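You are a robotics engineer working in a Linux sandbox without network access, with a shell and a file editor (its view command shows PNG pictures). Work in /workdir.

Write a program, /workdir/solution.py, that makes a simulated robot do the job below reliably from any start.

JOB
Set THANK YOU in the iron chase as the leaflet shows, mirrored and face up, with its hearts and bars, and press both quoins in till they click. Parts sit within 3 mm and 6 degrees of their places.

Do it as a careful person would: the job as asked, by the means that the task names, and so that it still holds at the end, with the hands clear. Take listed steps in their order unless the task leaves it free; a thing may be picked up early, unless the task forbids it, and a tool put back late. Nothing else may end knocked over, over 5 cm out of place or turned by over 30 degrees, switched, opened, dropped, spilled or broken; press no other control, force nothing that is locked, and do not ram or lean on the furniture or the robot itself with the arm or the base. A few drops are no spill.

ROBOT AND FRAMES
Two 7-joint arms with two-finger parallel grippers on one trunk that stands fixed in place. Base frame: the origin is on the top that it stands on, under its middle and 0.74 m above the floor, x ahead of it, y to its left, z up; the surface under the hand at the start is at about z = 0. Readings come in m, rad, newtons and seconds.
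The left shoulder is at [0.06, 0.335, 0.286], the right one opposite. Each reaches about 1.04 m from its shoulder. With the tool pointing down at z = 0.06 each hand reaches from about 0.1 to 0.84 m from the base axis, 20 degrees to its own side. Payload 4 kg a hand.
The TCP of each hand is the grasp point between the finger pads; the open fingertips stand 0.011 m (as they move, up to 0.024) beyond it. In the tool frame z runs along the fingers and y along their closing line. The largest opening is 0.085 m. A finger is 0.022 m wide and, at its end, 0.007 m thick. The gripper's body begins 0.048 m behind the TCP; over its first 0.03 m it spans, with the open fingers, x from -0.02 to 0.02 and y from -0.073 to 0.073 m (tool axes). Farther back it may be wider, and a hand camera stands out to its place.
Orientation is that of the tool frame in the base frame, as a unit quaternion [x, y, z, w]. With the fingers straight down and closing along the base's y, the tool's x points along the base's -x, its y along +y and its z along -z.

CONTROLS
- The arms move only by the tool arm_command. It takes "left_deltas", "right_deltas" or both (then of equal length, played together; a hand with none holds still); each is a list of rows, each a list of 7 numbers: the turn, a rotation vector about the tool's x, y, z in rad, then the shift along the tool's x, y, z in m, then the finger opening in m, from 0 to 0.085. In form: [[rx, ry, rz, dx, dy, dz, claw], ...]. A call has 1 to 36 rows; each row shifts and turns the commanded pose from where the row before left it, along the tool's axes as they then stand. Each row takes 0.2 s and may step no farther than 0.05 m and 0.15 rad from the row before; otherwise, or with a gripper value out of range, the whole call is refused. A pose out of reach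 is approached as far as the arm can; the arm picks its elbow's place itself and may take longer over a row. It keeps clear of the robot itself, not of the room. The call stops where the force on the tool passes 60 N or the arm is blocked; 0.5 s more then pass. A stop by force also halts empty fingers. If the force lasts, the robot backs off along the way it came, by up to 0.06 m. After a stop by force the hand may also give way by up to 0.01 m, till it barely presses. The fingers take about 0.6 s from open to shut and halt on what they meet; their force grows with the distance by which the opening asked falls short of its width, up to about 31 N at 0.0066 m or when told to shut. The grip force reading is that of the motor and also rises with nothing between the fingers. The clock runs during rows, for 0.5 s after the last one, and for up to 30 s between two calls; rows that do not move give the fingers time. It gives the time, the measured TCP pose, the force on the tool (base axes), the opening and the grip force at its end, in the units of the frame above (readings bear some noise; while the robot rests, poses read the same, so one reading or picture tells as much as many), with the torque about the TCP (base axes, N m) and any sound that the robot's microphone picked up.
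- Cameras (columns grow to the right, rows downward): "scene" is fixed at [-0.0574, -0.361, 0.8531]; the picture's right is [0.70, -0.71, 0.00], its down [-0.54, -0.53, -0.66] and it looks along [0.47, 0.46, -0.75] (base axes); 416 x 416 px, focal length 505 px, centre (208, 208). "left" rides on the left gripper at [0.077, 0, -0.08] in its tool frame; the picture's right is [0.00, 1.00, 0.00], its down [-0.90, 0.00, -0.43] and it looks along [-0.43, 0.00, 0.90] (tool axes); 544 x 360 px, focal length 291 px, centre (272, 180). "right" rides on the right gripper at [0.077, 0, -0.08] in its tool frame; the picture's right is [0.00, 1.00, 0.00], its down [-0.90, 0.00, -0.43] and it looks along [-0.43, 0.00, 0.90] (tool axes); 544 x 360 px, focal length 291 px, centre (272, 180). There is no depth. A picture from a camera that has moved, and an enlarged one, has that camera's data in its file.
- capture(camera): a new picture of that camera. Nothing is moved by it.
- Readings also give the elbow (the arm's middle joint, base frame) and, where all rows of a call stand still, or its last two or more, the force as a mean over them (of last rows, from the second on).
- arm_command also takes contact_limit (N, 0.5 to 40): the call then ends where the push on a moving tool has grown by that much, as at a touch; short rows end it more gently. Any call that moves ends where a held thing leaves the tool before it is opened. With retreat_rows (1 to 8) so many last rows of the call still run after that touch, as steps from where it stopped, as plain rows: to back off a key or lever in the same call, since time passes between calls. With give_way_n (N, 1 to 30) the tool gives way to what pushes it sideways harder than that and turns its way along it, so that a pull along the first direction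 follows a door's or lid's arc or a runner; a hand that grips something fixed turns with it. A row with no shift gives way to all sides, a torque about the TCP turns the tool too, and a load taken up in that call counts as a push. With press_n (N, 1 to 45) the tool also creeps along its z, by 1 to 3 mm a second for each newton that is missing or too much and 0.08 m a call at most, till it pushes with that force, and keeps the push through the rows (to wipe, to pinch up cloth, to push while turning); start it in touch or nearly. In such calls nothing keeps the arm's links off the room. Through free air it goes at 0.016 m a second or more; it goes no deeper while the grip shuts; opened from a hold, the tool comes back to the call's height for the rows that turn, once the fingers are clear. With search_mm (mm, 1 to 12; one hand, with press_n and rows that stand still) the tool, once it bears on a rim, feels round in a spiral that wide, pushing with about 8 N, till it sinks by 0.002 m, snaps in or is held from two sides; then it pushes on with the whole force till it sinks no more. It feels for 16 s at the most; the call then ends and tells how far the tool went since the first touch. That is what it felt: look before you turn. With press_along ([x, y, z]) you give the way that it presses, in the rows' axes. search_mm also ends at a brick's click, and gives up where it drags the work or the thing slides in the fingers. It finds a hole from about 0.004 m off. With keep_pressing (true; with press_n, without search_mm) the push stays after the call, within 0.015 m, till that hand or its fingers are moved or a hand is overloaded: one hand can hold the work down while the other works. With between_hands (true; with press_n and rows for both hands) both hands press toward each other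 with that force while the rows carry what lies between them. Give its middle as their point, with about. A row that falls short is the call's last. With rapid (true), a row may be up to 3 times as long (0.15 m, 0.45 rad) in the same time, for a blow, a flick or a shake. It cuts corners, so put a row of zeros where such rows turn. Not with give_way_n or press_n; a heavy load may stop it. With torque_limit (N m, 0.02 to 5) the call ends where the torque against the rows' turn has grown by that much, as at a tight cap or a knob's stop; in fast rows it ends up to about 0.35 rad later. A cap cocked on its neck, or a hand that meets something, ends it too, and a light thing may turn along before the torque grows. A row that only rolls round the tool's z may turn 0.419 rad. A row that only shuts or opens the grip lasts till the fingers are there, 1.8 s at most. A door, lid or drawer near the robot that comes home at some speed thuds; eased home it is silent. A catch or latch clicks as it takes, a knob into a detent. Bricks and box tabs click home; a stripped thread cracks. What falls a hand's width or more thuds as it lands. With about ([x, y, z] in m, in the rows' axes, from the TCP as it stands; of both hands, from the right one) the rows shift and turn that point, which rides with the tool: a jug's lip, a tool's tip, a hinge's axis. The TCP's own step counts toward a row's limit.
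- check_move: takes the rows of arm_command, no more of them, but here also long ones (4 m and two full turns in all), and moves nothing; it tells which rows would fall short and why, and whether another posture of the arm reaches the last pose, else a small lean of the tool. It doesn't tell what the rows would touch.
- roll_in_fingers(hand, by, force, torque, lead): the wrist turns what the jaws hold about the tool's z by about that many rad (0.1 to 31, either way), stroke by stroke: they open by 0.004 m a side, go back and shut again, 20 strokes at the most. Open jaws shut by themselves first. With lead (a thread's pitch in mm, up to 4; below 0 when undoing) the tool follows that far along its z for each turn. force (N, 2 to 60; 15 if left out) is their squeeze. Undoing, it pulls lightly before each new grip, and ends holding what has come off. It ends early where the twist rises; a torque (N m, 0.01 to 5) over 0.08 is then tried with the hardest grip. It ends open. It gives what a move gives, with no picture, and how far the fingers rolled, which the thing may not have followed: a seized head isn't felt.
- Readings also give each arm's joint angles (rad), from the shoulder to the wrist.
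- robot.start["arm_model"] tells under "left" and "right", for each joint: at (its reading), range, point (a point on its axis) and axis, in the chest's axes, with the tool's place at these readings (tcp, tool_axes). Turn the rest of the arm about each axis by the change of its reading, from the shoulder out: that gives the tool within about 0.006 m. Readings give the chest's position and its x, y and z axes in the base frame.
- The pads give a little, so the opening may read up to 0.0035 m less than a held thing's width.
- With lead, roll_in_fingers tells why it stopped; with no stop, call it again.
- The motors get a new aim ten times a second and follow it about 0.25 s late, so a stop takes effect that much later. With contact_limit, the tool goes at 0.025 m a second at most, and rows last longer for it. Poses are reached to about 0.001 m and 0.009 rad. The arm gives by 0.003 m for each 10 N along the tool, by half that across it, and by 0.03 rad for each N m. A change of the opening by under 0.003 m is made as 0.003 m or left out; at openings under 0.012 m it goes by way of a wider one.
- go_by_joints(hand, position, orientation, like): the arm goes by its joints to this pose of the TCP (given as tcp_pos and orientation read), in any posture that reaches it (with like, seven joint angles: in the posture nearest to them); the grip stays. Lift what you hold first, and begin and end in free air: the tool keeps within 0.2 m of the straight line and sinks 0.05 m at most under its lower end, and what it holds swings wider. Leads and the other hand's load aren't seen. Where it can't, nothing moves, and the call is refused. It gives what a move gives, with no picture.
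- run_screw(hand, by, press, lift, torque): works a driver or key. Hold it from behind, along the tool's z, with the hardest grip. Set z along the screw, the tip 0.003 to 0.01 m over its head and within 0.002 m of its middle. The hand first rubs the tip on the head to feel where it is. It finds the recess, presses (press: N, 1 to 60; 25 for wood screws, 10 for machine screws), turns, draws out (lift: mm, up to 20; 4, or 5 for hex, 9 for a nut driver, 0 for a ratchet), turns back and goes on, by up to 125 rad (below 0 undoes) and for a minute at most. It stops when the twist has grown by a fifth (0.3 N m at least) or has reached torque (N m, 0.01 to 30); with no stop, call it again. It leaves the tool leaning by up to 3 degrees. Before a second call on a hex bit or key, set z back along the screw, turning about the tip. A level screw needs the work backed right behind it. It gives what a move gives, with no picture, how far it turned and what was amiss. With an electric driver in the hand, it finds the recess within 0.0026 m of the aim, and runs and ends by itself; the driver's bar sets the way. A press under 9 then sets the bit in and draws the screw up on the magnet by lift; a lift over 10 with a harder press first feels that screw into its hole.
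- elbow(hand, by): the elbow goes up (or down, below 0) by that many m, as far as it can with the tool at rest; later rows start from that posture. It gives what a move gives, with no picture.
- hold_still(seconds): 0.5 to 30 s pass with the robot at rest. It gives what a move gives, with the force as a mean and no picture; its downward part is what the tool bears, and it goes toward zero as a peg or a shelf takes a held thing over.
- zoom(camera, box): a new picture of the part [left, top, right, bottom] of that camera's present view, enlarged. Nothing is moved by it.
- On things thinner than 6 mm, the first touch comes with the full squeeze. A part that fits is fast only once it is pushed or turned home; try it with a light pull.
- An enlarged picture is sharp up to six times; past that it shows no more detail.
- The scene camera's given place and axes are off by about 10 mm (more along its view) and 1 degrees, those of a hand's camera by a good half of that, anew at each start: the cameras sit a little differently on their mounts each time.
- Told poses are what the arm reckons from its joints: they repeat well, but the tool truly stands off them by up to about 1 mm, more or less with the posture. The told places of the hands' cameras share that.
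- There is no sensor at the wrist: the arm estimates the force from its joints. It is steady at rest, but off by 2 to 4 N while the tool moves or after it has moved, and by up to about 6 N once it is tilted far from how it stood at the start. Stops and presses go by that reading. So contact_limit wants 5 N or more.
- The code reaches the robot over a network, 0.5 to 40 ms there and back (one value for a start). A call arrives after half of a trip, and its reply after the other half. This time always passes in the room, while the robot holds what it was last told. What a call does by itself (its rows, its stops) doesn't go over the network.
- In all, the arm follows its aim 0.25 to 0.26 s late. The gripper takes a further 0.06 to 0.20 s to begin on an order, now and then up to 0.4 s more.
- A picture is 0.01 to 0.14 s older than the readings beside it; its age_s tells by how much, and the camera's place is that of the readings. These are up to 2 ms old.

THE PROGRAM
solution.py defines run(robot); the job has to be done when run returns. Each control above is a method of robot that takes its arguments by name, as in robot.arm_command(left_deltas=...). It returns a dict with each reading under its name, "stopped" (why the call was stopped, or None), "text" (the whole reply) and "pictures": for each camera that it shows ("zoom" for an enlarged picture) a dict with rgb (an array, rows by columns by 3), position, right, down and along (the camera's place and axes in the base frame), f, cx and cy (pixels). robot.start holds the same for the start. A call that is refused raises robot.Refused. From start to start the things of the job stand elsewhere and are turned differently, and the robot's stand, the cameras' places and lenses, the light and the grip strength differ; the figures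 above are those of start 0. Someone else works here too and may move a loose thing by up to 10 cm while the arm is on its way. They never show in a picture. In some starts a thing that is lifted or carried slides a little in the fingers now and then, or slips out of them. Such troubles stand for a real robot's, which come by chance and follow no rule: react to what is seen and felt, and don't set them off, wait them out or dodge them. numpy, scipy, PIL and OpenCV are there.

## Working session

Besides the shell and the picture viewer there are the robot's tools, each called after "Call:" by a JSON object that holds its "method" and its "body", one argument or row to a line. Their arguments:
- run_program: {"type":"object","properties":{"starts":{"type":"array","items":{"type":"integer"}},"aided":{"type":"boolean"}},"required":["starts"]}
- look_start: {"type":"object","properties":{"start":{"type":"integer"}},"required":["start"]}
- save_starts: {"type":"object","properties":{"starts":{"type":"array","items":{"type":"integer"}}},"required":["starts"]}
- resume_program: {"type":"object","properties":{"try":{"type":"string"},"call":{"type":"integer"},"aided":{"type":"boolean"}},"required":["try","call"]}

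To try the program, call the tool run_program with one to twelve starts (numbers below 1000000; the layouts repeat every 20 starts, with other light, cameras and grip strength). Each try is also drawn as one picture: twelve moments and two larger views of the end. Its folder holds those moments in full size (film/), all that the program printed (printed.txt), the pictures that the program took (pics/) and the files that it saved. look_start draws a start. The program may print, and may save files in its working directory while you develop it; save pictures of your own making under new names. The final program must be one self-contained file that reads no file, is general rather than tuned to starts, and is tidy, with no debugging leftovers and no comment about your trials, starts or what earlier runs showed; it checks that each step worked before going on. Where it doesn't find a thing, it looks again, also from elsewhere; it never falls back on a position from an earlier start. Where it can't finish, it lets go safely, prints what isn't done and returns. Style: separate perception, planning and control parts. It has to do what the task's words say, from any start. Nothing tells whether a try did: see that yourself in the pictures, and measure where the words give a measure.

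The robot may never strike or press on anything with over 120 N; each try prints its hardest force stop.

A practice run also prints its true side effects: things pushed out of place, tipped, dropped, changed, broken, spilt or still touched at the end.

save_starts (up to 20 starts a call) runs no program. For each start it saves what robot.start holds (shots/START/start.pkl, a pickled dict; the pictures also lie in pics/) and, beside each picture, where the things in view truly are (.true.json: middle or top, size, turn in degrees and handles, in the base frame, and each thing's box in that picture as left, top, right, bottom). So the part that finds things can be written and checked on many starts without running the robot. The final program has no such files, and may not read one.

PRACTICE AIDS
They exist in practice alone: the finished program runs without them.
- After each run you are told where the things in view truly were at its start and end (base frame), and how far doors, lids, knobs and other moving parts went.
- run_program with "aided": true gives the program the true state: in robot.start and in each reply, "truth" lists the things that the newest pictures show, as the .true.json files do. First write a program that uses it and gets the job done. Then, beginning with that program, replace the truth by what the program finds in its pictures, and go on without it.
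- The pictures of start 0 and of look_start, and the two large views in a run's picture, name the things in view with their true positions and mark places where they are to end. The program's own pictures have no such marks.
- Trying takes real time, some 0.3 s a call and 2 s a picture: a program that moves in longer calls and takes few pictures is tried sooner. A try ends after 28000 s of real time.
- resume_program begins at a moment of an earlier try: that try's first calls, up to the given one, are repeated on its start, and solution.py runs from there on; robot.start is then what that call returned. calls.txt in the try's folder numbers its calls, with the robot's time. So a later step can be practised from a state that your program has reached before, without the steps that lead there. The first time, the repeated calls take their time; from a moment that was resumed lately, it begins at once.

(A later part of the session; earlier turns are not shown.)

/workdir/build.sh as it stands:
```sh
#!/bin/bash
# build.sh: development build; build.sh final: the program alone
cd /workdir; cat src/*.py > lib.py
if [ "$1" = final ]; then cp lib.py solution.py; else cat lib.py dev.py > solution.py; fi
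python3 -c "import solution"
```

```bash
cd /workdir && cat src/g_job.py
```

```text
# ================================================================ the job

CARRY_HEIGHT = 0.042            # of a held part's foot: just over everything that lies about
TIGHT, NEAR_ENOUGH = 0.4, 0.75  # shares of the tolerance
TRIES = 10
CALIBRATION = [(1.0, 0.2, 0.1, 0.28), (0.3, 0.1, 0, 0.17), (1.6, 0.4, 0, 0.17), (3.1, 0.1, 0, 0.17), (4.4, 0.2, 0, 0.17),
               (4.2, 0.3, -0.08, 0.28), (2.4, 0.0, -0.1, 0.28)]         # yaw, slant, aim off to the side, distance
SURVEY = [(0.14, 0.1), (0.38, 0.12), (0.55, 0.32), (0.33, 0.3), (0.42, 0.48), (0.16, 0.5)]
SECOND_SURVEY = [(0.26, 0.02), (0.44, 0.02), (0.44, 0.24), (0.64, 0.4), (0.5, 0.58), (0.28, 0.58), (0.05, 0.54),
                 (0.26, 0.4), (0.22, 0.2), (0.04, 0.17)]


class Job:
    def __init__(self, robot):
        self.arms = [Arm(robot, side) for side in ("left", "right")]
        self.scene = Scene([arm.limb.shoulder for arm in self.arms])
        self.arm = self.arms[0]         # the one at work; the other is at rest
        self.last_seen = None           # where the part at work was last known to be

    # ---------------------------------------------------------------- getting about

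    def route_to(self, goal, but=None):
        arm, obstacles = self.arm, self.scene.obstacles(but)
        return plan_route(arm.limb, arm.pose, goal, arm.solid, obstacles, CARRYING if arm.held else SWIFT)

    def go(self, goal):
        path = self.route_to(goal)
        if not path:
            raise Trouble("no clear way")
        self.arm.follow(path)

    def use(self, limb):
        """Takes this arm into use, once the other is out of its way."""
        if limb is not self.arm.limb:
            self.rest()
            self.arm = next(arm for arm in self.arms if arm.limb is limb)
        return self.arm

    def rest(self):
        arm = self.arm
        self.go(arm.limb.rest_pose)
        if arm.wound_up:
            arm.unwind(arm.limb.rest_pose)

    def hands(self):
        """For each limb: where its tool is, and what it costs to change over to it."""
        return {arm.limb: (arm.pose, 0.0 if arm is self.arm else 0.6) for arm in self.arms}

    def face(self, target, distance, yaw=None, slant=0.0, raised=0.0):
        """Points the working arm's camera at the target. Gives whether it could."""
        yaw = lean_and_yaw(self.arm.pose)[1] if yaw is None else yaw
        for tool in islice(viewpoints(self.arm.limb, self.scene, target, distance, yaw, slant, raised), 4):
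            path = self.route_to(tool)
            if path and self.arm.can_follow(path):
                self.arm.follow(path)
                return True
        return False

    # ---------------------------------------------------------------- looking round

    def prepare(self):
        """Finds the chase and the leaflet, calibrates both cameras on the chase and takes stock of the parts."""
        for arm in sorted(self.arms, key=lambda arm: -arm.limb.outward * arm.pose.p[1]):
            arm.move(arm.pose.at_height(max(arm.pose.p[2], arm.limb.rest_pose.p[2])), SWIFT)
            arm.unwind(arm.limb.rest_pose)
        self.find_fixtures()
        for arm in self.arms:
            self.use(arm.limb)
            self.calibrate_camera()
        for arm in self.arms[::-1]:
            self.use(arm.limb)
            for x, y in SURVEY:
                self.scan(np.array([x, y * arm.limb.outward, 0]), 0.33)

    def find_fixtures(self):
        scene, views = self.scene, [arm.first_view for arm in self.arms]
        for x, y in ((0.36, 0.03), (0.42, -0.1), (0.4, 0.12), (0.3, -0.1), (0.45, 0.0), (0.3, 0.05)):
            if self.face(np.array([x, y, 0]), 0.42, np.pi / 2, 0.15):
                views.append(self.arm.look())
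                scene.chase = scene.chase or find_chase(views[-1])
                if scene.chase and len(views) > 3:
                    scene.leaflet = find_leaflet(views, scene.chase)
                    if scene.leaflet:
                        return
        raise Trouble("the chase or the leaflet was not found")

    def calibrate_camera(self):
        arm, scene, views = self.arm, self.scene, []
        for attempt in range(3):
            for yaw, slant, aside, distance in CALIBRATION:
                yaw = arm.limb.outward * (yaw + 0.3 * attempt)
                if self.face(scene.chase.p + spin(yaw) @ [0, aside, 0], distance + 0.02 * attempt, yaw, slant, 0.1):
                    views.append(arm.look())
            arm.camera.white = neutral_colour(views)
            chase = calibrate(arm.camera, views, scene.chase)
            if chase:
                if arm is self.arms[0]:
                    scene.chase = chase
                arm.datum = scene.chase @ chase.inverse()
                return
        raise Trouble(f"the {arm.side} camera could not be calibrated")

    def scan(self, target, distance, yaw=None):
        """Looks at the table round the target and adds the parts that are new."""
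        scene = self.scene
        if not self.face(target, distance, self.arm.limb.outward * np.pi / 2 if yaw is None else yaw):
            return
        wide, close_looks = self.arm.look(), []
        scene.views.append(wide)
        for guess in guess_parts(wide, scene.screens):
            guess = slid_to(guess, wide, np.mean(scene.floors_at(guess.pose.p)))
            if any(overlap(guess, part) for part in [p for p in scene.parts if p.sure > 0.8] + [*scene.filled.values()]):
                continue
            if not guess.kind.face and fit_part(guess, [wide], (4, 2.5, 1.5)).sure < 0.45:
                continue
            close = next((view for view in close_looks if view.share_of(guess.box.grown(6 * MM).corners) == 1), None)
            if not close:
                close_looks.append(close := self.arm.look_at(guess.box, 0.025))
            part = examine(guess, close)
            rivals = [other for other in scene.parts if overlap(part, other)]
            if part.sure > max([SURE] + [rival.sure for rival in rivals]):
                scene.parts = [other for other in scene.parts if other not in rivals] + [part]

    def search(self, slot, around):
        """Looks for the slot's part: first where it was last known, then over the whole table."""
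        places = [] if around is None else [(around * [1, 1, 0], 0.24, yaw) for yaw in (None, np.pi)]
        places += [(np.array([x, side * y, 0]), 0.28, None) for side in (1, -1) for x, y in SECOND_SURVEY]
        for target, distance, yaw in places:
            if target[1] * self.arm.limb.outward < -0.12:
                self.use(next(arm.limb for arm in self.arms if arm is not self.arm))
            self.arm.set_fingers(OPEN)
            self.scan(target, distance, yaw)
            if self.scene.best_for(slot):
                return
        raise Trouble("it was not found")

    def look_before_taking(self, part, pick):
        """Brings the hand over the part, seeing it from two sides on the way. Gives the part as it is now."""
        arm, hover, views = self.use(pick.limb), pick.tool.shifted(UP * HOVER), []
        arm.set_fingers(pick.opening)
        asides = [hover.shifted(hover.R[:, 1] * side * 0.055 + UP * 0.015) for side in (1, -1)]
        asides = [pose for pose in asides if arm.limb.slack(pose) > 0
                  and arm.limb.room(pose, arm.solid, self.scene.obstacles()) > 0.01]
        for pose in sorted(asides, key=arm.pose.apart)[:1] + [hover]:
            self.go(pose)
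            views.append(arm.look_at(part.box, 0.012))
        seen = locate(part, views, self.scene.floors_at(part.pose.p))
        if seen.sure < SURE:
            self.scene.update(part, None)
            raise Trouble("it is not where it was")
        return self.scene.update(part, seen)

    def inspect(self):
        """Looks into the chase and notes how its parts stand. One that two looks don't show no longer counts."""
        scene, unseen = self.scene, set(self.scene.filled)
        for swing in (0, 1.6):
            if not self.face(scene.chase.p, 0.27, lean_and_yaw(self.arm.pose)[1] + swing, raised=0.22):
                raise Trouble("no view of the chase")
            view = self.arm.look_at(Box(scene.chase, np.r_[CHASE_INSIDE + 2 * WALL, 0]), 0.004)
            expected = [part.at(scene.home_of(slot, part)) for slot, part in scene.filled.items()]
            for slot, part in zip(list(scene.filled), see_in_chase(expected, view, scene.chase)):
                if slot in unseen and part.sure > 0.5:
                    scene.filled[slot] = part
                    unseen.remove(slot)
            if not unseen:
                return
        for slot in unseen:
            self.last_seen = scene.filled.pop(slot).pose.p

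    # ---------------------------------------------------------------- moving parts

    def choose_transfer(self, part, slot):
        """The best transfer for which there is a way, and which the robot itself finds in reach."""
        for plan in plan_transfers(self.hands(), self.scene, part, slot):
            arm, tool = self.use(plan.pick.limb), plan.pick.tool
            held = part.at(tool.inverse() @ part.pose)
            lifted, over = (part.at(pose).resting_at(CARRY_HEIGHT).pose @ held.pose.inverse()
                            for pose in (part.pose, plan.target))
            approach = self.route_to(tool.shifted(UP * HOVER))
            loaded = Solid.of([*hand_boxes(round(plan.pick.width, 3)), held.box])
            carry = approach and plan_route(arm.limb, lifted, over, loaded, self.scene.obstacles(part), SWIFT)
            if carry and arm.can_follow(approach, [tool, lifted], carry, [plan.target @ held.pose.inverse()]):
                return plan
        raise Trouble("no way to take it")

    def take(self, part, pick):
        arm = self.arm
        arm.set_fingers(pick.opening)
        arm.move(pick.tool.shifted(UP * 0.022))
        if arm.feel(pick.tool, 8.0) > 2.5 * MM:
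            self.scene.note_bump(arm.pose, pick.opening)
            raise Trouble("the fingers met something on their way down")
        arm.set_fingers(max(pick.width - 0.012, 0.0))
        if not -3.5 * MM < arm.width - pick.width < 1.5 * MM:
            arm.set_fingers(pick.opening)
            raise Trouble("the grip missed")
        arm.held = part.at(arm.pose.inverse() @ part.pose)
        self.scene.update(part, None)

    def check_hold(self):
        """Makes sure that the part is still held, and measures how it sits in the fingers."""
        arm = self.arm
        if not arm.gripping:
            raise Trouble("it slipped out")
        seen = see_held(arm.load, arm.look_at(arm.load.box, 0.008))
        arm.held = seen.at(arm.pose.inverse() @ seen.pose)

    def tool_for(self, target):
        return target @ self.arm.held.pose.inverse()

    def carry_over(self, target):
        arm = self.arm
        arm.move(arm.pose.shifted(UP * (CARRY_HEIGHT - arm.load.foot)))
        self.go(self.tool_for(arm.held.at(target).resting_at(CARRY_HEIGHT).pose))
        self.check_hold()

    def set_down(self, target):
        """Lowers the held part till it rests, and lets go. A quoin that meets its lane's rim is tried a little aside."""
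        arm, across = self.arm, target.R[:, np.argmin(self.arm.held.kind.size[:2])]
        arm.move(self.tool_for(target).shifted(UP * 0.025))
        for shift in (0, 1.3, -1.3, 2.6, -2.6) if arm.held.kind.slotted else (0,):
            place = target.shifted(across * shift * MM)
            tool = self.tool_for(place)
            if shift:
                arm.follow([arm.pose.shifted(UP * 4 * MM), tool.at_height(arm.pose.p[2] + 4 * MM)])
            if arm.feel(tool.shifted(UP * -4 * MM), 6.0, 7.5 * MM) < 11 * MM:
                return self.let_go(place)
        raise Trouble("it met something on its way down")

    def let_go(self, place):
        arm = self.arm
        if not arm.gripping:
            raise Trouble("it slipped out")
        part, arm.held, self.last_seen = arm.held.at(place), None, place.p
        arm.set_fingers(arm.width + 5 * MM)
        arm.move(arm.pose.shifted(UP * 0.03))
        return self.scene.update(None, part)

    def transfer(self, part, slot):
        """Takes the part and sets it down at its slot, or at a free spot. Gives the part if it is now at the slot."""
        plan, kind, self.last_seen = self.choose_transfer(part, slot), part.kind, part.pose.p
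        for _ in range(3):
            part = self.look_before_taking(part, plan.pick)
            if part.kind is not kind:
                raise Trouble(f"it is the {part.kind.name}")
            plan = self.choose_transfer(part, slot)
            if plan.pick.limb is self.arm.limb and self.arm.pose.angle_to(plan.pick.tool) < 0.25:
                break
        self.go(plan.pick.tool.shifted(UP * HOVER))
        self.take(part, plan.pick)
        try:
            self.carry_over(plan.target)
            part = self.set_down(plan.target)
        except Trouble:
            if self.arm.held and self.arm.gripping:
                self.carry_over(part.pose)
                self.set_down(part.pose)
            raise
        return part if plan.final else None

    def push_home(self, slot):
        """Pushes the slot's part against what lies beyond it, then against what lies to its left."""
        arm, scene = self.arm, self.scene
        for axis in (1, 0):
            part = scene.filled[slot]
            offset, angle = scene.misfit(slot, part)
            wanted = offset[axis] * (1 - 2 * axis) > 0.8 * MM or angle > TIGHT * ANGLE_TOLERANCE
            push = wanted and plan_push(arm.limb, arm.pose, scene, part, slot, axis)
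            if push:
                above = push.start.at_height(FLOOR + 0.03 + tip_reach(0))
                arm.set_fingers(0.0)
                self.go(above)
                if arm.feel(push.start, 8.0) < 2.5 * MM:
                    arm.feel(push.end, 5.0, 4.5 * MM)
                    scene.filled[slot] = push.moved
                    arm.move(push.start, CAREFUL / 2)
                arm.move(arm.pose.at_height(above.p[2]))

    # ---------------------------------------------------------------- the steps

    def pack(self, newest):
        """Pushes what stands in the chase home and looks, till all is in place. What won't go has to come out again."""
        scene, astray = self.scene, [newest]
        for wished in (TIGHT, TIGHT, NEAR_ENOUGH, NEAR_ENOUGH):
            for slot in astray[::-1]:
                if not slot.kind.slotted:
                    self.push_home(slot)
            self.inspect()
            astray = [slot for slot in scene.filled if scene.error(slot) > (wished if slot is newest else NEAR_ENOUGH)]
            if not astray:
                return
        for slot in astray:
            if scene.error(slot) > (1 if slot is newest else 2):
                scene.update(None, scene.filled.pop(slot))

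    def advance(self, slot):
        """One try at filling the slot. Parts of later steps, which would be in the way, are first laid aside."""
        scene = self.scene
        later = [other for other in FORME[FORME.index(slot):] if other in scene.filled]
        if later:
            self.transfer(scene.update(None, scene.filled.pop(later[-1])), None)
            return
        if not scene.best_for(slot):
            self.search(slot, self.last_seen)
        part = scene.best_for(slot)
        if part.kind.slotted or not self.at_its_slot(part, slot):
            part = self.transfer(part, slot)
        if part:
            scene.update(part, None)
            scene.filled[slot] = part
            self.pack(slot)

    def at_its_slot(self, part, slot):
        offset, angle = self.scene.misfit(slot, part)
        return 2 * MM < offset[0] < 0.022 and -0.016 < offset[1] < 0 and abs(offset[2]) < 3 * MM and angle < 0.3

    def recover(self):
        """After a trouble: notes where a held part was lost, and gets the hand clear."""
        arm = self.arm
        if arm.held and arm.gripping:
            arm.feel(arm.pose.shifted(UP * -(arm.load.foot + 4 * MM)), 6.0)
            self.let_go(arm.load.pose)
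        elif arm.held:
            self.last_seen, arm.held = arm.pose.p, None
        arm.run(glide(arm.pose, arm.pose.at_height(max(arm.pose.p[2], CARRY_HEIGHT + 0.04)), CAREFUL))

    def lock(self, slot):
        """Presses the slot's quoin down with the shut fingertips till it clicks."""
        arm, quoin, clicks = self.arm, self.scene.filled[slot], self.arm.clicks
        middle = quoin.pose.at_height(FLOOR + slot.kind.size[2] + tip_reach(0)).p
        tops = [Pose(middle, tool_axes(self.scene.chase.yaw + quarter * np.pi / 2)) for quarter in range(4)]
        top = min(tops, key=lambda top: 0.2 * arm.pose.angle_to(top) + arm.limb.awkwardness(top)
                  + 10 * (arm.limb.room_down_to(top, 0.0, self.scene.obstacles(quoin)) < MM))
        arm.set_fingers(0.0)
        self.go(top.shifted(UP * 0.02))
        for force in (22, 30, 38):
            arm.move(top.shifted(UP * 5 * MM))
            arm.feel(top.shifted(UP * -0.02), force, 0.022, 2 * MM)
            if arm.clicks > clicks:
                self.scene.locked.add(slot)
                break
        arm.move(top.shifted(UP * 0.03))

    def undone(self):
        """The steps that are left, each as its slot and what has to be done."""
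        return ([(slot, self.advance) for slot in FORME if slot not in self.scene.filled]
                + [(slot, self.lock) for slot in FORME if slot.kind.slotted and slot not in self.scene.locked])

    def work(self):
        self.prepare()
        tries = Counter()
        while self.undone():
            step = slot, action = self.undone()[0]
            tries[step] += 1
            if tries[step] > TRIES:
                raise Trouble(f"the {slot.kind.name} would not go in")
            try:
                action(slot)
            except Trouble as trouble:
                print(f"{slot.kind.name}: {trouble}")
                self.recover()
        self.inspect()
        self.rest()


def run(robot):
    job = Job(robot)
    try:
        job.work()
    except Trouble as trouble:
        print(f"Not done: {trouble}.")
```

```bash
cd /workdir && ./build.sh && cp -r src src_v2 && cat ld.py && cat ex7.py && cat s17.py && cat lg.sh
```

```text
from data import *
from PIL import Image
KINDS={k.name:k for k in [*BLOCKS.values(),*FURNITURE]}
@lru_cache
def picfiles(run): return sorted((f for f in glob.glob(run+'/pics/*.png') if '/000_' not in f),key=lambda f:int(os.path.basename(f).split('_')[0]))
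def picfile(run,pic): return f'{run}/pics/{pic}.png' if isinstance(pic,str) else picfiles(run)[pic]
def de(x,run):
    if isinstance(x,list): return [de(a,run) for a in x]
    if isinstance(x,tuple) and x and isinstance(x[0],str):
        if x[0]=='Part': return Part(KINDS[x[1]],Pose(*x[2]),x[3])
        if x[0]=='Pose': return Pose(*x[1])
        if x[0]=='Box': return Box(Pose(*x[1]),x[2])
        if x[0]=='Kind': return KINDS[x[1]]
        if x[0]=='View':
            _,pic,told,mount,white,tool,op,f,c,truth=x
            cam=Camera();cam.mount=Pose(*mount);cam.white=white;R=told[1]
            v=View(dict(rgb=np.array(Image.open(picfile(run,pic)).convert('RGB')),right=R[:,0],down=R[:,1],along=R[:,2],position=told[0],f=f,cx=c[0],cy=c[1]),cam,Pose(*tool),op)
            v.truth=truth;v.pic=pic;return v
    return x
def log(run,name):
    run=run if run.startswith('runs') else 'runs/'+run
    for n,k,a,r in pickle.load(open(run+'/log.pkl','rb')):
        if n==name: yield k,de(a,run),de(r,run)
def truth_of(part,view):
    T=[t for t in view.truth if t['name'] in NAMES]
    return min(T,key=lambda t:length(np.array(t['centre'])-part.pose.p)) if T else None
def overlay(v,part,im=None,col=(0,0,255),z=1):
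    for pr in prisms_of(part.kind): P,m=pr.seen_from(part.pose.into(v.pose.p));im=draw(v,part.pose.out(P[m]),im,col,z)
    return im

def err(part,view):
    t=truth_of(part,view)
    if not t: return np.full(4,99.)
    k=NAMES[t['name']]
    return np.r_[(part.box.pose.p-t['centre'])*1e3,np.degrees(wrap(part.pose.yaw-np.radians(t['yaw']+(90 if k is SIDE_BAR else 0)),np.pi if k.symmetric else 2*np.pi))]

def _run(robot):
    job=Job(robot);job.prepare();sc=job.scene
    rng=np.random.default_rng(int(sc.parts[0].pose.p[0]*1e5))
    parts=[p for p in sc.parts if p.sure>0.8 and p.kind.name not in 'ERS']
    parts=[p for p in parts if not p.kind.face]+[p for p in parts if p.kind.face][:7]
    spots=[sc.chase.out([x,y,0]) for x,y in ((-.075,.02),(.03,-.055),(.1,.03),(-.04,-.076),(0,.0))]+[sc.chase.out([x,y,0]) for x,y in ((.155,0.03),(-.145,0.0),(.2,-.095))]
    rng.shuffle(spots)
    for i,part in enumerate(parts):
        try:
            if part not in sc.parts: continue
            plan=job.choose_transfer(part,None)
            part=job.look_before_taking(part,plan.pick);plan=job.choose_transfer(part,None)
            job.go(plan.pick.tool.shifted(UP*HOVER));job.take(part,plan.pick);arm=job.arm
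            arm.move(arm.pose.shifted(UP*.045))
            for _ in range(30):
                place=spots[-1] if i%2 and spots else plan.target.p
                a=rng.uniform(0,6.3);axis=np.array([np.cos(a),np.sin(a),0])
                if not part.kind.face: axis=arm.load.pose.R[:,np.argmax(part.kind.size)]*rng.choice([-1,1])
                target=arm.held.at(Pose(place,spin(rng.uniform(-2,2))@turn(axis*rng.uniform(.6,.95)*(i%4!=3))@arm.load.pose.R)).resting_at(0.042).pose
                tool=job.tool_for(target)
                path=arm.limb.slack(tool)>0.05 and arm.limb.room(tool,arm.solid,sc.obstacles())>.003 and job.route_to(tool)
                if path and arm.can_follow(path): break
            else: path=None
            if i%2 and spots: spots.pop()
            if path: arm.follow(path)
            here=arm.load.pose.p;arm.held=None;arm.set_fingers(OPEN);arm.move(arm.pose.shifted(UP*.05))
            job.face(here*[1,1,0],0.24);views=[arm.look()]
            T=[t for t in _D.truth if _NAMES.get(t['name']) is part.kind]
            t=min(T,key=lambda t:length(np.array(t['centre'])-here));c=np.array(t['centre']);_p(t,'from',here*1e3)
            yaw=lean_and_yaw(arm.pose)[1];box=Box(level(*c),np.ones(3)*max(part.kind.size)*[1,1,0]+UP*.025)
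            for k in range(4):
                if job.face(c,0.19,yaw+k*np.pi/2,0.7): views.append(arm.look_at(box,0.012))
            _D.log.append(('fallen',_D.n,_ser([part.kind,level(*here),views,sc.chase,sc.parts]),t))
            sc.parts.append(Part(part.kind,level(*c,np.radians(t['yaw']+(90 if part.kind is SIDE_BAR else 0))),0.5))
        except Trouble as e:
            print(e);job.recover()
from ld import *
import sys
ims=[];n=0
for run in sorted(glob.glob('runs/023_*')):
  for k,a,t in log(run,'fallen'):
    print(n,run[-6:],a[0].name,t['centre'],t['yaw'],t['tilt'],t['foot_top_z'],len(a[2]));n+=1
    if not a[0].face and a[0].material!='wood' and t['tilt']>10: ims+=[v.raw[...,::-1] for v in a[2][1:5]]
mont(ims[:24],'v/m.png',4,0.6)
#!/bin/bash
# lg.sh run-folder: the log without the routine lines
for r in "$@"; do echo "== $r"; grep -v -e '    feel' -e '^ *\.*$' -e unwind runs/$r/printed.txt | cut -c1-${W:-200}; done
```

Call:
{"method": "run_program", "body": {
  "starts": [1,2,4,6,7,9],
  "aided": true
}}

```text
start 1: the program ran to its end; ended at 1096 s after 886 calls; force stops 0; side effects: none; picture: runs/024_start1/film.png
truly, at the start (base frame, m): letter k block middle [0.37, 0.351, 0.017], turned 173.0 degrees; letter n block middle [0.251, 0.149, 0.017], turned 57.0 degrees; letter a block middle [0.435, 0.434, 0.012], turned -24.0 degrees; letter h block middle [0.264, 0.275, 0.017], turned 45.0 degrees; letter t block middle [0.122, 0.275, 0.012], turned 51.0 degrees; heart block middle [0.421, 0.291, 0.017], turned -108.0 degrees; letter u block middle [0.266, 0.202, 0.017], turned 8.0 degrees; letter o block middle [0.51, 0.342, 0.012], turned -130.0 degrees; letter y block middle [0.142, 0.167, 0.012], turned -105.0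 degrees; heart block middle [0.308, 0.436, 0.012], turned 66.0 degrees; long bar middle [0.38, -0.413, 0.013], turned 1.0 degrees; side bar middle [0.449, -0.129, 0.008], turned -115.0 degrees; short steel quoin middle [0.319, -0.256, 0.015], turned -179.0 degrees; long brass quoin middle [0.162, 0.047, 0.01], turned -32.0 degrees; handle block middle [0.398, 0.674, 0.036], turned -90.0 degrees; cross screw middle [0.398, 0.541, 0.014], turned -90.0 degrees
truly, at the end (base frame, m): letter k block middle [0.385, 0.03, 0.02], turned -90.0 degrees; letter n block middle [0.385, 0.009, 0.02], turned 90.0 degrees; letter a block middle [0.385, -0.012, 0.02], turned -90.0 degrees; letter h block middle [0.385, -0.033, 0.02], turned -90.0 degrees; letter t block middle [0.385, -0.053, 0.02], turned -90.0 degrees; heart block middle [0.348, 0.03, 0.02], turned -90.0 degrees; letter u block middle [0.348, 0.011, 0.02], turned -90.0 degrees; letter o block middle [0.348, -0.011, 0.02], turned -90.0 degrees; letter y block middle [0.348, -0.033, 0.02], turned -90.0 degrees; heart block middle [0.348, -0.053, 0.02], turned -90.0 degrees; long bar middle [0.329, -0.011, 0.016], turned -90.0 degrees; long bar middle [0.366, -0.011, 0.016], turned -90.0 degrees; side bar middle [0.36, -0.068, 0.016], turned 0.0 degrees; short steel quoin middle [0.36, -0.087, 0.018], turned -90.0 degrees; long brass quoin middle [0.31, -0.012, 0.018], turned -89.0 degrees; axle nut middle [0.338, 0.541, 0.012], turned -90.0 degrees
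                                                                                                                                                                                                                                                                                                                                                                                                                                                                                                                                                                                                                                                                                                                                                                                                                                                                                                                                                                                                                                                                                                                                                                                                                                                                                                                                                                                                                                                                                                                                                                                                                                                                                                                                                                                                                                                                                                                                                                                                                                                                                                                                                                                                                                                                                                                                                                                                                                                                                                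                                                                                                  .

start 2: the program ran to its end; ended at 872 s after 682 calls; force stops 0; side effects: none; picture: runs/024_start2/film.png
truly, at the start (base frame, m): letter k block middle [0.559, 0.377, 0.012], turned 27.0 degrees; letter n block middle [0.434, 0.499, 0.012], turned -129.0 degrees; letter a block middle [0.192, 0.369, 0.012], turned 17.0 degrees; letter h block middle [0.291, 0.015, 0.012], turned -83.0 degrees; letter t block middle [0.327, 0.143, 0.012], turned -124.0 degrees; heart block middle [0.186, 0.166, 0.012], turned 93.0 degrees; letter u block middle [0.529, 0.331, 0.012], turned 9.0 degrees; letter o block middle [0.55, 0.485, 0.012], turned -170.0 degrees; letter y block middle [0.506, 0.059, 0.012], turned -122.0 degrees; heart block middle [0.171, 0.276, 0.012], turned -150.0 degrees; long bar middle [0.252, -0.079, 0.008], turned -30.0 degrees; long bar middle [0.377, -0.209, 0.013], turned -175.0 degrees; side bar middle [0.446, -0.327, 0.013], turned -21.0 degrees; long brass quoin middle [0.227, 0.045, 0.01], turned 87.0 degrees; letter e block middle [0.456, 0.29, 0.017], turned -86.0 degrees; letter r block middle [0.388, 0.317, 0.017], turned -94.0 degrees
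truly, at the end (base frame, m): letter k block middle [0.435, 0.08, 0.02], turned -90.0 degrees; letter n block middle [0.435, 0.059, 0.02], turned 90.0 degrees; letter a block middle [0.435, 0.038, 0.02], turned -90.0 degrees; letter h block middle [0.435, 0.017, 0.02], turned -90.0 degrees; letter t block middle [0.435, -0.003, 0.02], turned -90.0 degrees; heart block middle [0.398, 0.08, 0.02], turned -90.0 degrees; letter u block middle [0.398, 0.061, 0.02], turned -90.0 degrees; letter o block middle [0.398, 0.039, 0.02], turned 90.0 degrees; letter y block middle [0.398, 0.017, 0.02], turned -90.0 degrees; heart block middle [0.398, -0.003, 0.02], turned -90.0 degrees; long bar middle [0.416, 0.039, 0.016], turned 90.0 degrees; long bar middle [0.379, 0.039, 0.016], turned 90.0 degrees; side bar middle [0.41, -0.018, 0.016], turned 0.0 degrees; short steel quoin middle [0.41, -0.037, 0.018], turned -90.0 degrees; long brass quoin middle [0.36, 0.038, 0.018], turned 90.0 degrees; letter r block middle [0.388, 0.317, 0.017], turned -94.0 degrees
                                                                                                                                                                                                                                                                                                                                                                                                                                                                                                                                                                                                                                                                                                                                                                                                                                                                                                                                                                                                                                                                                                                                                                                                                                                                                                                                                                                   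                                                                                                                                                                                                                                                                                                                                                                                                                                                                                                                                                                                                                                                                                                                                                                                                                                                                                                                                                                                                                                                                                                                                                                                                               .

start 4: the program ran to its end; ended at 930 s after 750 calls; force stops 0; side effects: none; picture: runs/024_start4/film.png
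truly, at the start (base frame, m): letter k block middle [0.618, 0.305, 0.012], turned 107.0 degrees; letter n block middle [0.217, 0.229, 0.012], turned -85.0 degrees; letter a block middle [0.167, 0.234, 0.012], turned -153.0 degrees; letter h block middle [0.224, 0.068, 0.012], turned 159.0 degrees; letter t block middle [0.503, 0.089, 0.012], turned -16.0 degrees; heart block middle [0.569, 0.479, 0.012], turned 8.0 degrees; letter u block middle [0.575, 0.278, 0.012], turned -178.0 degrees; letter o block middle [0.365, 0.357, 0.017], turned -58.0 degrees; letter y block middle [0.247, 0.124, 0.012], turned 72.0 degrees; heart block middle [0.176, 0.284, 0.012], turned -105.0 degrees; long bar middle [0.399, -0.191, 0.013], turned -122.0 degrees; long bar middle [0.282, -0.068, 0.008], turned 110.0 degrees; side bar middle [0.218, -0.388, 0.008], turned -74.0 degrees; short steel quoin middle [0.476, -0.281, 0.015], turned -78.0 degrees; type forme leaflet middle [0.632, 0.022, 0.133], turned -91.0 degrees; letter e block middle [0.456, 0.29, 0.017], turned -86.0 degrees
truly, at the end (base frame, m): letter k block middle [0.435, 0.08, 0.02], turned -90.0 degrees; letter n block middle [0.435, 0.059, 0.02], turned -90.0 degrees; letter a block middle [0.435, 0.038, 0.02], turned -90.0 degrees; letter h block middle [0.435, 0.017, 0.02], turned -90.0 degrees; letter t block middle [0.435, -0.003, 0.02], turned -90.0 degrees; heart block middle [0.398, 0.08, 0.02], turned -90.0 degrees; letter u block middle [0.397, 0.061, 0.02], turned -90.0 degrees; letter o block middle [0.398, 0.039, 0.02], turned -90.0 degrees; letter y block middle [0.398, 0.017, 0.02], turned -90.0 degrees; heart block middle [0.398, -0.003, 0.02], turned -90.0 degrees; long bar middle [0.379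, 0.039, 0.016], turned -90.0 degrees; long bar middle [0.416, 0.039, 0.016], turned -90.0 degrees; side bar middle [0.41, -0.018, 0.016], turned 180.0 degrees; short steel quoin middle [0.41, -0.037, 0.018], turned -90.0 degrees; long brass quoin middle [0.36, 0.038, 0.018], turned -90.0 degrees; letter r block middle [0.388, 0.317, 0.017], turned -94.0 degrees
                                                                                                                                                                                                                                                                                                                                                                                                                                                                                                                                                                                                                                                                                                                                                                                                                                                                                                                                                                                                                                                                                                                                                                                                                                                                                                                                                                                                                                                                                                                                                                                                                                                                                                                                                                                                                                                                                                                                                                                                                                                                                                                   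                                                                                                                                                                                                                                                                                                                                                                                                                                                                               .

start 6: the program ran to its end; ended at 864 s after 670 calls; force stops 0; side effects: none; picture: runs/024_start6/film.png
truly, at the start (base frame, m): letter k block middle [0.294, 0.07, 0.012], turned -104.0 degrees; letter n block middle [0.285, -0.05, 0.012], turned -130.0 degrees; letter a block middle [0.566, 0.215, 0.012], turned 12.0 degrees; letter h block middle [0.431, 0.41, 0.012], turned -86.0 degrees; letter t block middle [0.493, -0.047, 0.012], turned 12.0 degrees; heart block middle [0.534, 0.385, 0.012], turned -42.0 degrees; letter u block middle [0.439, 0.202, 0.017], turned 119.0 degrees; letter o block middle [0.199, 0.065, 0.012], turned -33.0 degrees; letter y block middle [0.289, 0.023, 0.012], turned -120.0 degrees; heart block middle [0.332, 0.208, 0.017], turned -41.0 degrees; long bar middle [0.329, -0.478, 0.008], turned -39.0 degrees; long bar middle [0.339, -0.244, 0.013], turned 34.0 degrees; side bar middle [0.453, -0.371, 0.013], turned -8.0 degrees; short steel quoin middle [0.207, -0.093, 0.01], turned -125.0 degrees; long brass quoin middle [0.15, -0.336, 0.01], turned 138.0 degrees; type forme leaflet middle [0.639, -0.03, 0.133], turned -90.0 degrees
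truly, at the end (base frame, m): letter k block middle [0.435, 0.03, 0.02], turned -90.0 degrees; letter n block middle [0.435, 0.009, 0.02], turned -90.0 degrees; letter a block middle [0.435, -0.012, 0.02], turned -90.0 degrees; letter h block middle [0.435, -0.033, 0.02], turned -90.0 degrees; letter t block middle [0.435, -0.053, 0.02], turned -90.0 degrees; heart block middle [0.397, -0.052, 0.02], turned -90.0 degrees; letter u block middle [0.397, 0.011, 0.02], turned -90.0 degrees; letter o block middle [0.398, -0.01, 0.02], turned 90.0 degrees; letter y block middle [0.398, -0.032, 0.02], turned -90.0 degrees; heart block middle [0.397, 0.03, 0.02], turned -90.0 degrees; long bar middle [0.379, -0.011, 0.016], turned -90.0 degrees; long bar middle [0.416, -0.011, 0.016], turned 90.0 degrees; side bar middle [0.41, -0.068, 0.016], turned 0.0 degrees; short steel quoin middle [0.41, -0.087, 0.018], turned -90.0 degrees; long brass quoin middle [0.36, -0.012, 0.018], turned -90.0 degrees; axle nut middle [0.388, 0.541, 0.012], turned -90.0 degrees
                                                                                                                                                                                                                                                                                                                                                                                                                                                                                                                                                                                                                                                                                                                                                                                                                                                                                                                                                                                                                                                                                                                                                                                                                                                                                                                                                                                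                                                                                                                                                                                                                                                                                                                                                                                                                                                                                                                                                                                                                                                                                                                                                                                                                                                                                                                                                                                                                                                                                                                                                                                                                  .

start 7: the program ran to its end; ended at 1145 s after 975 calls; force stops 0; side effects: none; picture: runs/024_start7/film.png
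truly, at the start (base frame, m): letter k block middle [0.15, 0.269, 0.012], turned -90.0 degrees; letter n block middle [0.44, 0.283, 0.017], turned 178.0 degrees; letter h block middle [0.252, -0.004, 0.012], turned -37.0 degrees; letter t block middle [0.362, 0.384, 0.012], turned -179.0 degrees; heart block middle [0.403, 0.404, 0.012], turned -3.0 degrees; letter u block middle [0.306, -0.011, 0.012], turned 98.0 degrees; letter o block middle [0.185, -0.006, 0.012], turned -30.0 degrees; letter y block middle [0.588, 0.37, 0.012], turned 162.0 degrees; heart block middle [0.588, 0.203, 0.012], turned 3.0 degrees; long bar middle [0.502, -0.158, 0.008], turned 73.0 degrees; long bar middle [0.13, -0.231, 0.008], turned -128.0 degrees; side bar middle [0.293, -0.116, 0.008], turned -104.0 degrees; short steel quoin middle [0.52, -0.519, 0.01], turned -50.0 degrees; long brass quoin middle [0.221, -0.242, 0.01], turned -156.0 degrees; letter e block middle [0.456, 0.19, 0.017], turned -86.0 degrees; type forme leaflet middle [0.649, -0.106, 0.133], turned -89.0 degrees
truly, at the end (base frame, m): letter k block middle [0.326, 0.099, 0.015], turned 96.0 degrees; letter n block middle [0.44, 0.283, 0.017], turned 178.0 degrees; letter h block middle [0.252, -0.004, 0.012], turned -37.0 degrees; letter t block middle [0.362, 0.384, 0.012], turned -179.0 degrees; heart block middle [0.403, 0.404, 0.012], turned -3.0 degrees; letter u block middle [0.306, -0.011, 0.012], turned 98.0 degrees; letter o block middle [0.185, -0.006, 0.012], turned -30.0 degrees; letter y block middle [0.588, 0.37, 0.012], turned 162.0 degrees; heart block middle [0.588, 0.203, 0.012], turned 3.0 degrees; long bar middle [0.502, -0.158, 0.008], turned 73.0 degrees; long bar middle [0.13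, -0.231, 0.008], turned -128.0 degrees; side bar middle [0.293, -0.116, 0.008], turned -104.0 degrees; short steel quoin middle [0.52, -0.519, 0.01], turned -50.0 degrees; long brass quoin middle [0.221, -0.242, 0.01], turned -156.0 degrees; axle nut middle [0.388, 0.491, 0.012], turned -90.0 degrees; stubby screwdriver middle [0.323, 0.525, 0.022], turned -90.0 degrees
                                                                                                                                                                                                                                                                                                                                                                                                                                                                                                                                                                                                                                                                                                                                                                                                                                                                                                                                                                                                                                                                                                                                                                                                                                                                                                                                                                                                                                                                                                                                                                                                                                                                                                                                                                                                                                                                                                                                                                                                                                                                                                          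                                                                                                                                                                                                                                                                                                                                                                                                                                                                                        .

start 9: the program ran to its end; ended at 858 s after 653 calls; force stops 0; side effects: none; picture: runs/024_start9/film.png
truly, at the start (base frame, m): letter k block middle [0.358, 0.072, 0.012], turned 103.0 degrees; letter n block middle [-0.008, 0.121, 0.012], turned 171.0 degrees; letter a block middle [0.192, 0.185, 0.017], turned -121.0 degrees; letter h block middle [0.123, -0.083, 0.012], turned -176.0 degrees; letter t block middle [0.396, 0.354, 0.012], turned 122.0 degrees; heart block middle [0.136, 0.049, 0.012], turned 63.0 degrees; letter u block middle [0.518, 0.229, 0.012], turned -72.0 degrees; letter o block middle [0.357, -0.04, 0.012], turned -135.0 degrees; heart block middle [0.294, 0.386, 0.012], turned -96.0 degrees; long bar middle [0.018, -0.162, 0.008], turned 127.0 degrees; long bar middle [0.207, -0.185, 0.013], turned -2.0 degrees; side bar middle [0.378, -0.325, 0.008], turned -83.0 degrees; short steel quoin middle [0.139, -0.018, 0.01], turned 103.0 degrees; long brass quoin middle [0.395, -0.499, 0.01], turned -168.0 degrees; type forme leaflet middle [0.489, -0.03, 0.133], turned -90.0 degrees; letter e block middle [0.306, 0.24, 0.017], turned -86.0 degrees
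truly, at the end (base frame, m): letter k block middle [0.285, 0.029, 0.02], turned -90.0 degrees; letter n block middle [0.285, 0.009, 0.02], turned 90.0 degrees; letter a block middle [0.285, -0.012, 0.02], turned -90.0 degrees; letter h block middle [0.285, -0.034, 0.02], turned -90.0 degrees; letter t block middle [0.285, -0.053, 0.02], turned -90.0 degrees; heart block middle [0.248, 0.03, 0.02], turned -90.0 degrees; letter u block middle [0.248, 0.011, 0.02], turned -90.0 degrees; letter o block middle [0.248, -0.011, 0.02], turned -90.0 degrees; letter y block middle [0.248, -0.033, 0.02], turned -90.0 degrees; heart block middle [0.248, -0.053, 0.02], turned -90.0 degrees; long bar middle [0.229, -0.011, 0.016], turned -90.0 degrees; long bar middle [0.266, -0.011, 0.016], turned 90.0 degrees; side bar middle [0.26, -0.068, 0.016], turned 0.0 degrees; short steel quoin middle [0.26, -0.087, 0.018], turned 90.0 degrees; long brass quoin middle [0.21, -0.012, 0.018], turned -90.0 degrees; cross screw middle [0.298, 0.541, 0.014], turned -90.0 degrees
                                                                                                                                                                                                                                                                                                                                                                                                                                                                                                                                                                                                                                                                                                                                                                                                                                                                                                                                                                                                                                                                                                                                                                                                                                                                                                                                                                            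                                                                                                                                                                                                                                                                                                                                                                                                                                                                                                                                                                                                                                                                                                                                                                                                                                                                                                                                                                                                                                                                                                                                                                                                                      .
```

```bash
cd /workdir && for s in 1 2 4 6 9; do echo "== $s"; grep -v -e '^\[' -e '^ *\.*$' runs/024_start$s/printed.txt | uniq -c; grep -e STOP -e LOCK -e END -e searched runs/024_start$s/printed.txt; done; ./lg.sh 024_start7 | head -50
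```

```text
== 1
      9 side bar: it is not where it was
[568 723s] searched side bar 0.63 [ 440. -627.   10.]
[583 734s] searched side bar 0.67 [ 549. -627.   10.]
[602 752s] searched side bar 0.64 [375.  47.  15.]
[660 813s] searched side bar 0.65 [320.  50.  15.]
[714 877s] searched side bar 0.62 [382.  50.  15.]
[765 941s] searched side bar 0.66 [309.  50.  15.]
[788 968s] searched side bar 0.64 [ 376. -103.   15.]
[798 984s] searched side bar 0.95 [ 449. -129.   10.]
[878 1085s] LOCK brass quoin True
[882 1091s] LOCK steel quoin True
[886 1096s] END cpu 108
== 2
      1 long bar: the fingers met something on their way down
      3 steel quoin: it is not where it was
[624 790s] searched steel quoin 0.97 [ 157. -126.   12.]
[636 808s] searched steel quoin 0.96 [ 157. -126.   12.]
[648 826s] searched steel quoin 0.95 [ 157. -126.   12.]
[674 862s] LOCK brass quoin True
[678 868s] LOCK steel quoin True
[682 872s] END cpu 52
== 4
      1 N: the grip missed
      1 N: it is not where it was
      1 long bar: the fingers met something on their way down
      7 heart: the right arm fell short
[177 190s] searched N 0.93 [166. 152.  13.]
[742 919s] LOCK brass quoin True
[746 926s] LOCK steel quoin True
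[750 930s] END cpu 61
== 6
      1 N: it is not where it was
[156 165s] searched N 0.92 [240.  29.  13.]
[662 853s] LOCK brass quoin True
[666 860s] LOCK steel quoin True
[670 864s] END cpu 57
== 9
[214 249s] searched H 0.96 [122. -83.  13.]
[645 847s] LOCK brass quoin True
[649 853s] LOCK steel quoin True
[653 858s] END cpu 50
== 024_start7
[31 34s] calibrate 7 (array([400.2, -79. ,   8. ]), np.float64(-89.85)) [ 7.4  3.6 -4.7]
[53 56s] calibrate 7 (array([398.9, -79.2,   8. ]), np.float64(-90.13)) [-2.2  5.5 -6.6]
[122 107s] stock 18 A 0.90; E 0.79 [458. 191.  13.]; H 0.90; K 0.87; N 0.71 [443. 284.  13.]; O 0.84; R 0.84; S 0.84; T 0.87; U 0.84; Y 0.85; brass quoin 0.95; heart 0.90; heart 0.89; long bar 0.88; l
[124 112s]   plan right final c1.9 lean 20 q [ 0.3  0.2  0.7  1.6 -0.1  1.4  2. ]
[129 119s]   locate K 0.76 [151. 269.  11.] err [ 0.9 -0.1 -0.3] -0.1 tilt 0
[130 119s]   plan right final c1.5 lean 20 q [ 1.5  0.7  0.2  1.7 -0.4  0.4  0.5]
[136 130s] STOP stopped in row 13 (right hand): the held thing left the tool; the commanded pose is now th
K: stopped in row 13 (right hand): the held thing left the tool; the commanded pose is now the measured one
K: it was not found
K: it was not found
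K: it was not found
K: it was not found
K: it was not found
K: it was not found
K: it was not found
K: it was not found
K: it was not found
Not done: the K would not go in.
[975 1145s] END cpu 247
```

```bash
cd /workdir && ./lg.sh 024_start4 | grep -n -B12 -A12 'fell short' | cut -c1-220 | head -70; ./lg.sh 024_start2 | grep -B3 -A2 'steel quoin: it' | cut -c1-200; grep stock runs/024_start1/printed.txt
```

```text
47-[320 375s]   plan right final c0.3 lean 0 q [ 0.5  0.4 -0.2  2.2  0.2  0.5  1. ]
48-[324 379s]   locate long bar 0.94 [281. -69.   7.] err [-1.3 -0.6 -0.6] 0.1 tilt 0
49-[325 379s]   plan right final c0.3 lean 0 q [ 0.8  0.5 -0.2  2.1  0.2  0.6  0.8]
50-[332 394s]   held 0.48 moved [ 0.  -0.6  0. ] 0.0 err [-0.3  1.7  0.1] 0.3 tilt 0
51-[348 424s]     push long bar
52-[351 426s]   chase 6 long bar least 0.87 worst 1.7 err [-0.9  3.3 -0.6] -0.3 tilt 0
53-[356 435s]     push long bar
54-[359 436s]   chase 6 long bar least 0.85 worst 0.5 err [-0.9 -0.1 -0.6] 0.1 tilt 0
55-[360 436s]   plan right final c0.3 lean 0 q [ 0.3  0.4 -0.4  1.8 -0.1  0.8  1. ]
56-[365 442s]   locate heart 0.85 [173. 284.  11.] err [-2.8 -0.1 -0.3] -0.4 tilt 0
57-[366 442s]   plan right final c0.4 lean 0 q [ 1.3  0.9 -0.1  1.1  0.1  1.1 -0.1]
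58-[368 444s] SHORT time: 444.1 left_tcp_pos: [0.4302, 0.4304, 0.3307] left_orientation: [-0.706, 0.708, -0.002, 0.0] left_contact_force: [0.6, 2.0, 2.8] left_torque: [-0.04, 0.09,
59:heart: the right arm fell short
60-[370 445s]   plan right final c0.4 lean 0 q [ 1.3  1.  -0.1  1.1  0.1  1.1 -0.1]
61-[374 448s]   locate heart 0.74 [173. 284.  11.] err [-2.8 -0.2 -0.3] -0.5 tilt 0
62-[375 448s]   plan right final c0.3 lean 0 q [ 1.3  0.9 -0.1  1.1  0.1  1.1 -0.1]
63-[377 450s] SHORT time: 449.8 left_tcp_pos: [0.4302, 0.4304, 0.3307] left_orientation: [-0.706, 0.708, -0.002, 0.0] left_contact_force: [0.3, 2.0, 2.7] left_torque: [-0.03, 0.04,
64:heart: the right arm fell short
65-[380 456s]   plan left final c0.8 lean 0 q [ 0.1  0.2  0.5  1.6 -0.1  1.4  1.9]
66-[385 462s]   locate heart 0.91 [567. 479.  11.] err [-1.9 -0.4 -0.3] -0.5 tilt 0
67-[386 462s]   plan left final c0.1 lean 0 q [ 0.1  0.8  0.7  1.5 -0.6  1.   0.6]
68-[393 474s]   held 0.92 moved [ 0.7 -0.3  0. ] 0.0 err [-0.4  1.6 -0.1] 0.3 tilt 0
69-[408 496s]     push heart
70-[411 498s]   chase 7 heart least 0.83 worst 0.5 err [-0.9  0.6 -0.3] 0.5 tilt 0
71-[412 498s]   plan left STAGE [390.  240.   10.6] c5.2 lean 10 q [ 0.6  0.3  0.1  1.9 -0.3  0.8  1.3]
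72-[417 508s]   locate U 0.97 [574. 277.  11.] err [-1.4 -1.  -0.3] 0.3 tilt 0
73-[418 508s]   plan left STAGE [390.  240.   10.6] c5.0 lean 10 q [ 0.5  0.8  0.8  1.6 -0.9  1.1 -0.9]
74-[425 522s]   held 0.90 moved [-0.3  0.2  0. ] 0.0 err [ 0.2  0.5 -0.4] -0.7 tilt 1
75-[431 529s]   plan left final c0.2 lean 0 q [0.6 0.5 0.3 2.1 0.  0.6 1.1]
76-[436 536s]   locate U 0.96 [389. 239.  16.] err [-2.3  0.3 -0.3] 0.1 tilt 0
--
85-[494 615s]     push O
86-[497 616s]   chase 9 O least 0.84 worst 0.8 err [-0.8  1.2 -0.3] -1.1 tilt 0
87-[499 620s]   plan right final c1.0 lean 0 q [-0.   0.2  0.3  1.6 -0.1  1.4  1.9]
88-[503 625s]   locate Y 0.79 [245. 124.  11.] err [-1.8  0.  -0.3] 0.1 tilt 0
89-[504 625s]   plan right final c0.4 lean 0 q [ 1.1  0.7 -0.1  1.7  0.1  0.8  0. ]
90-[511 637s]   held 0.89 moved [ 0.9  0.3 -0. ] 0.0 err [-1.   1.   0.4] 0.4 tilt 0
91-[526 660s]     push Y
92-[529 662s]   chase 10 Y least 0.84 worst 1.5 err [-1.   1.  -0.3] -0.4 tilt 0
93-[530 662s]   plan right final c0.5 lean 0 q [ 1.3  0.8  0.8  1.2 -0.4  1.5 -2.2]
94-[535 670s]   locate heart 0.81 [173. 284.  11.] err [-3.  -0.2 -0.3] -0.5 tilt 0
95-[536 670s]   plan right final c0.4 lean 0 q [ 1.4  0.9  0.   1.1 -0.   1.1 -0.1]
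96-[538 673s] SHORT time: 672.7 left_tcp_pos: [0.4303, 0.4288, 0.3308] left_orientation: [0.708, -0.706, -0.002, 0.002] left_contact_force: [1.1, 0.9, 1.1] left_torque: [0.08, -0.0
97:heart: the right arm fell short
98-[540 674s]   plan right final c0.4 lean 0 q [ 1.4  0.9  0.   1.1 -0.   1.1 -0.1]
99-[544 676s]   locate heart 0.89 [173. 284.  11.] err [-2.8  0.  -0.3] -0.4 tilt 0
100-[545 676s]   plan right final c0.4 lean 0 q [ 1.4  0.9  0.   1.1 -0.   1.1 -0.1]
101-[547 679s] SHORT time: 678.6 left_tcp_pos: [0.4303, 0.4288, 0.3308] left_orientation: [0.708, -0.706, -0.002, 0.002] left_contact_force: [1.1, 1.0, 0.9] left_torque: [0.07, -0.0
102:heart: the right arm fell short
103-[549 680s]   plan right final c0.4 lean 0 q [ 1.4  1.   0.   1.1 -0.   1.1 -0.1]
104-[553 682s]   locate heart 0.89 [173. 284.  11.] err [-2.9 -0.1 -0.3] -0.3 tilt 0
105-[554 682s]   plan right final c0.4 lean 0 q [ 1.4  0.9  0.   1.1 -0.   1.1 -0.1]
106-[556 684s] SHORT time: 684.4 left_tcp_pos: [0.4303, 0.4288, 0.3308] left_orientation: [0.708, -0.706, -0.002, 0.002] left_contact_force: [1.1, 1.3, 1.0] left_torque: [0.03, -0.0
107:heart: the right arm fell short
108-[558 685s]   plan right final c0.4 lean 0 q [ 1.4  0.9  0.   1.1 -0.   1.1 -0.1]
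109-[562 688s]   locate heart 0.82 [173. 284.  11.] err [-3.  -0.1 -0.3] -0.4 tilt 0
110-[563 688s]   plan right final c0.4 lean 0 q [ 1.4  0.9  0.   1.1 -0.   1.1 -0.1]
111-[565 690s] SHORT time: 690.1 left_tcp_pos: [0.4303, 0.4288, 0.3308] left_orientation: [0.708, -0.706, -0.002, 0.002] left_contact_force: [1.1, 0.8, 1.0] left_torque: [0.09, -0.0
112:heart: the right arm fell short
113-[567 691s]   plan right final c0.4 lean 0 q [ 1.4  0.9  0.   1.1 -0.   1.1 -0.1]
114-[571 694s]   locate heart 0.88 [173. 284.  11.] err [-2.7 -0.2 -0.3] -0.4 tilt 0
115-[572 694s]   plan right final c0.3 lean 0 q [ 1.4  0.9  0.   1.1 -0.   1.1 -0.1]
116-[574 696s] SHORT time: 695.8 left_tcp_pos: [0.4303, 0.4288, 0.3308] left_orientation: [0.708, -0.706, -0.002, 0.002] left_contact_force: [1.2, 1.0, 1.1] left_torque: [0.06, -0.0
117:heart: the right arm fell short
118-[576 697s] CHECK (row 1: the arm would meet the robot's body; short by 0.004 m and 0.0 
119-[577 697s]   plan right final c0.8 lean 10 q [ 1.4  0.9  0.   1.1 -0.   1.1 -0.1]
120-[581 699s]   locate heart 0.82 [173. 284.  11.] err [-3.  -0.1 -0.3] -0.3 tilt 0
121-[582 699s] CHECK (row 2: the arm would meet the robot's body; short by 0.002 m and 0.08
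122-[583 699s]   plan right final c0.9 lean 10 q [ 1.4  0.8  0.1  1.4 -0.   0.8 -0.1]
123-[590 711s]   held 0.68 moved [-0.  -0.1 -0. ] 0.0 err [-0.7 -0.3 -0.4] 0.8 tilt 0
[610 770s]   chase 14 brass quoin least 0.73 worst 0.4 err [-1.9 -1.6 -1. ] -0.2 tilt 0
[612 774s]   plan left final c0.8 lean 0 q [-0.4  0.2 -0.2  1.6  0.   1.4  1.8]
[617 781s]   locate steel quoin 0.54 [ 157. -126.   10.] err [-1.  -0.8 -0. ] 0.4 tilt 0
steel quoin: it is not where it was
[624 790s] searched steel quoin 0.97 [ 157. -126.   12.]
[626 795s]   plan left final c0.8 lean 0 q [-0.5  0.2 -0.2  1.6  0.   1.4  1.8]
[630 800s]   locate steel quoin 0.62 [ 157. -126.   10.] err [-0.7 -0.7 -0. ] 0.4 tilt 0
steel quoin: it is not where it was
[636 808s] searched steel quoin 0.96 [ 157. -126.   12.]
[638 812s]   plan left final c0.8 lean 0 q [-0.5  0.2 -0.3  1.6  0.1  1.4  1.8]
[642 818s]   locate steel quoin 0.53 [ 157. -126.   10.] err [-1.1 -0.8 -0. ] 0.4 tilt 0
steel quoin: it is not where it was
[648 826s] searched steel quoin 0.95 [ 157. -126.   12.]
[650 830s]   plan left final c0.8 lean 0 q [-0.5  0.2 -0.3  1.6  0.1  1.4  1.8]
[120 114s] stock 19 A 0.87; E 0.89; H 0.97; K 0.85; N 0.71 [253. 150.  13.]; O 0.96; R 0.93; S 0.89; T 0.85; U 0.86; Y 0.92; brass quoin 0.98; heart 0.84; heart 0.81; long bar 0.97; long bar 0.97; side bar 0.92; side bar 0.63 [ 297. -626.   10.]; steel quoin 0.97
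```

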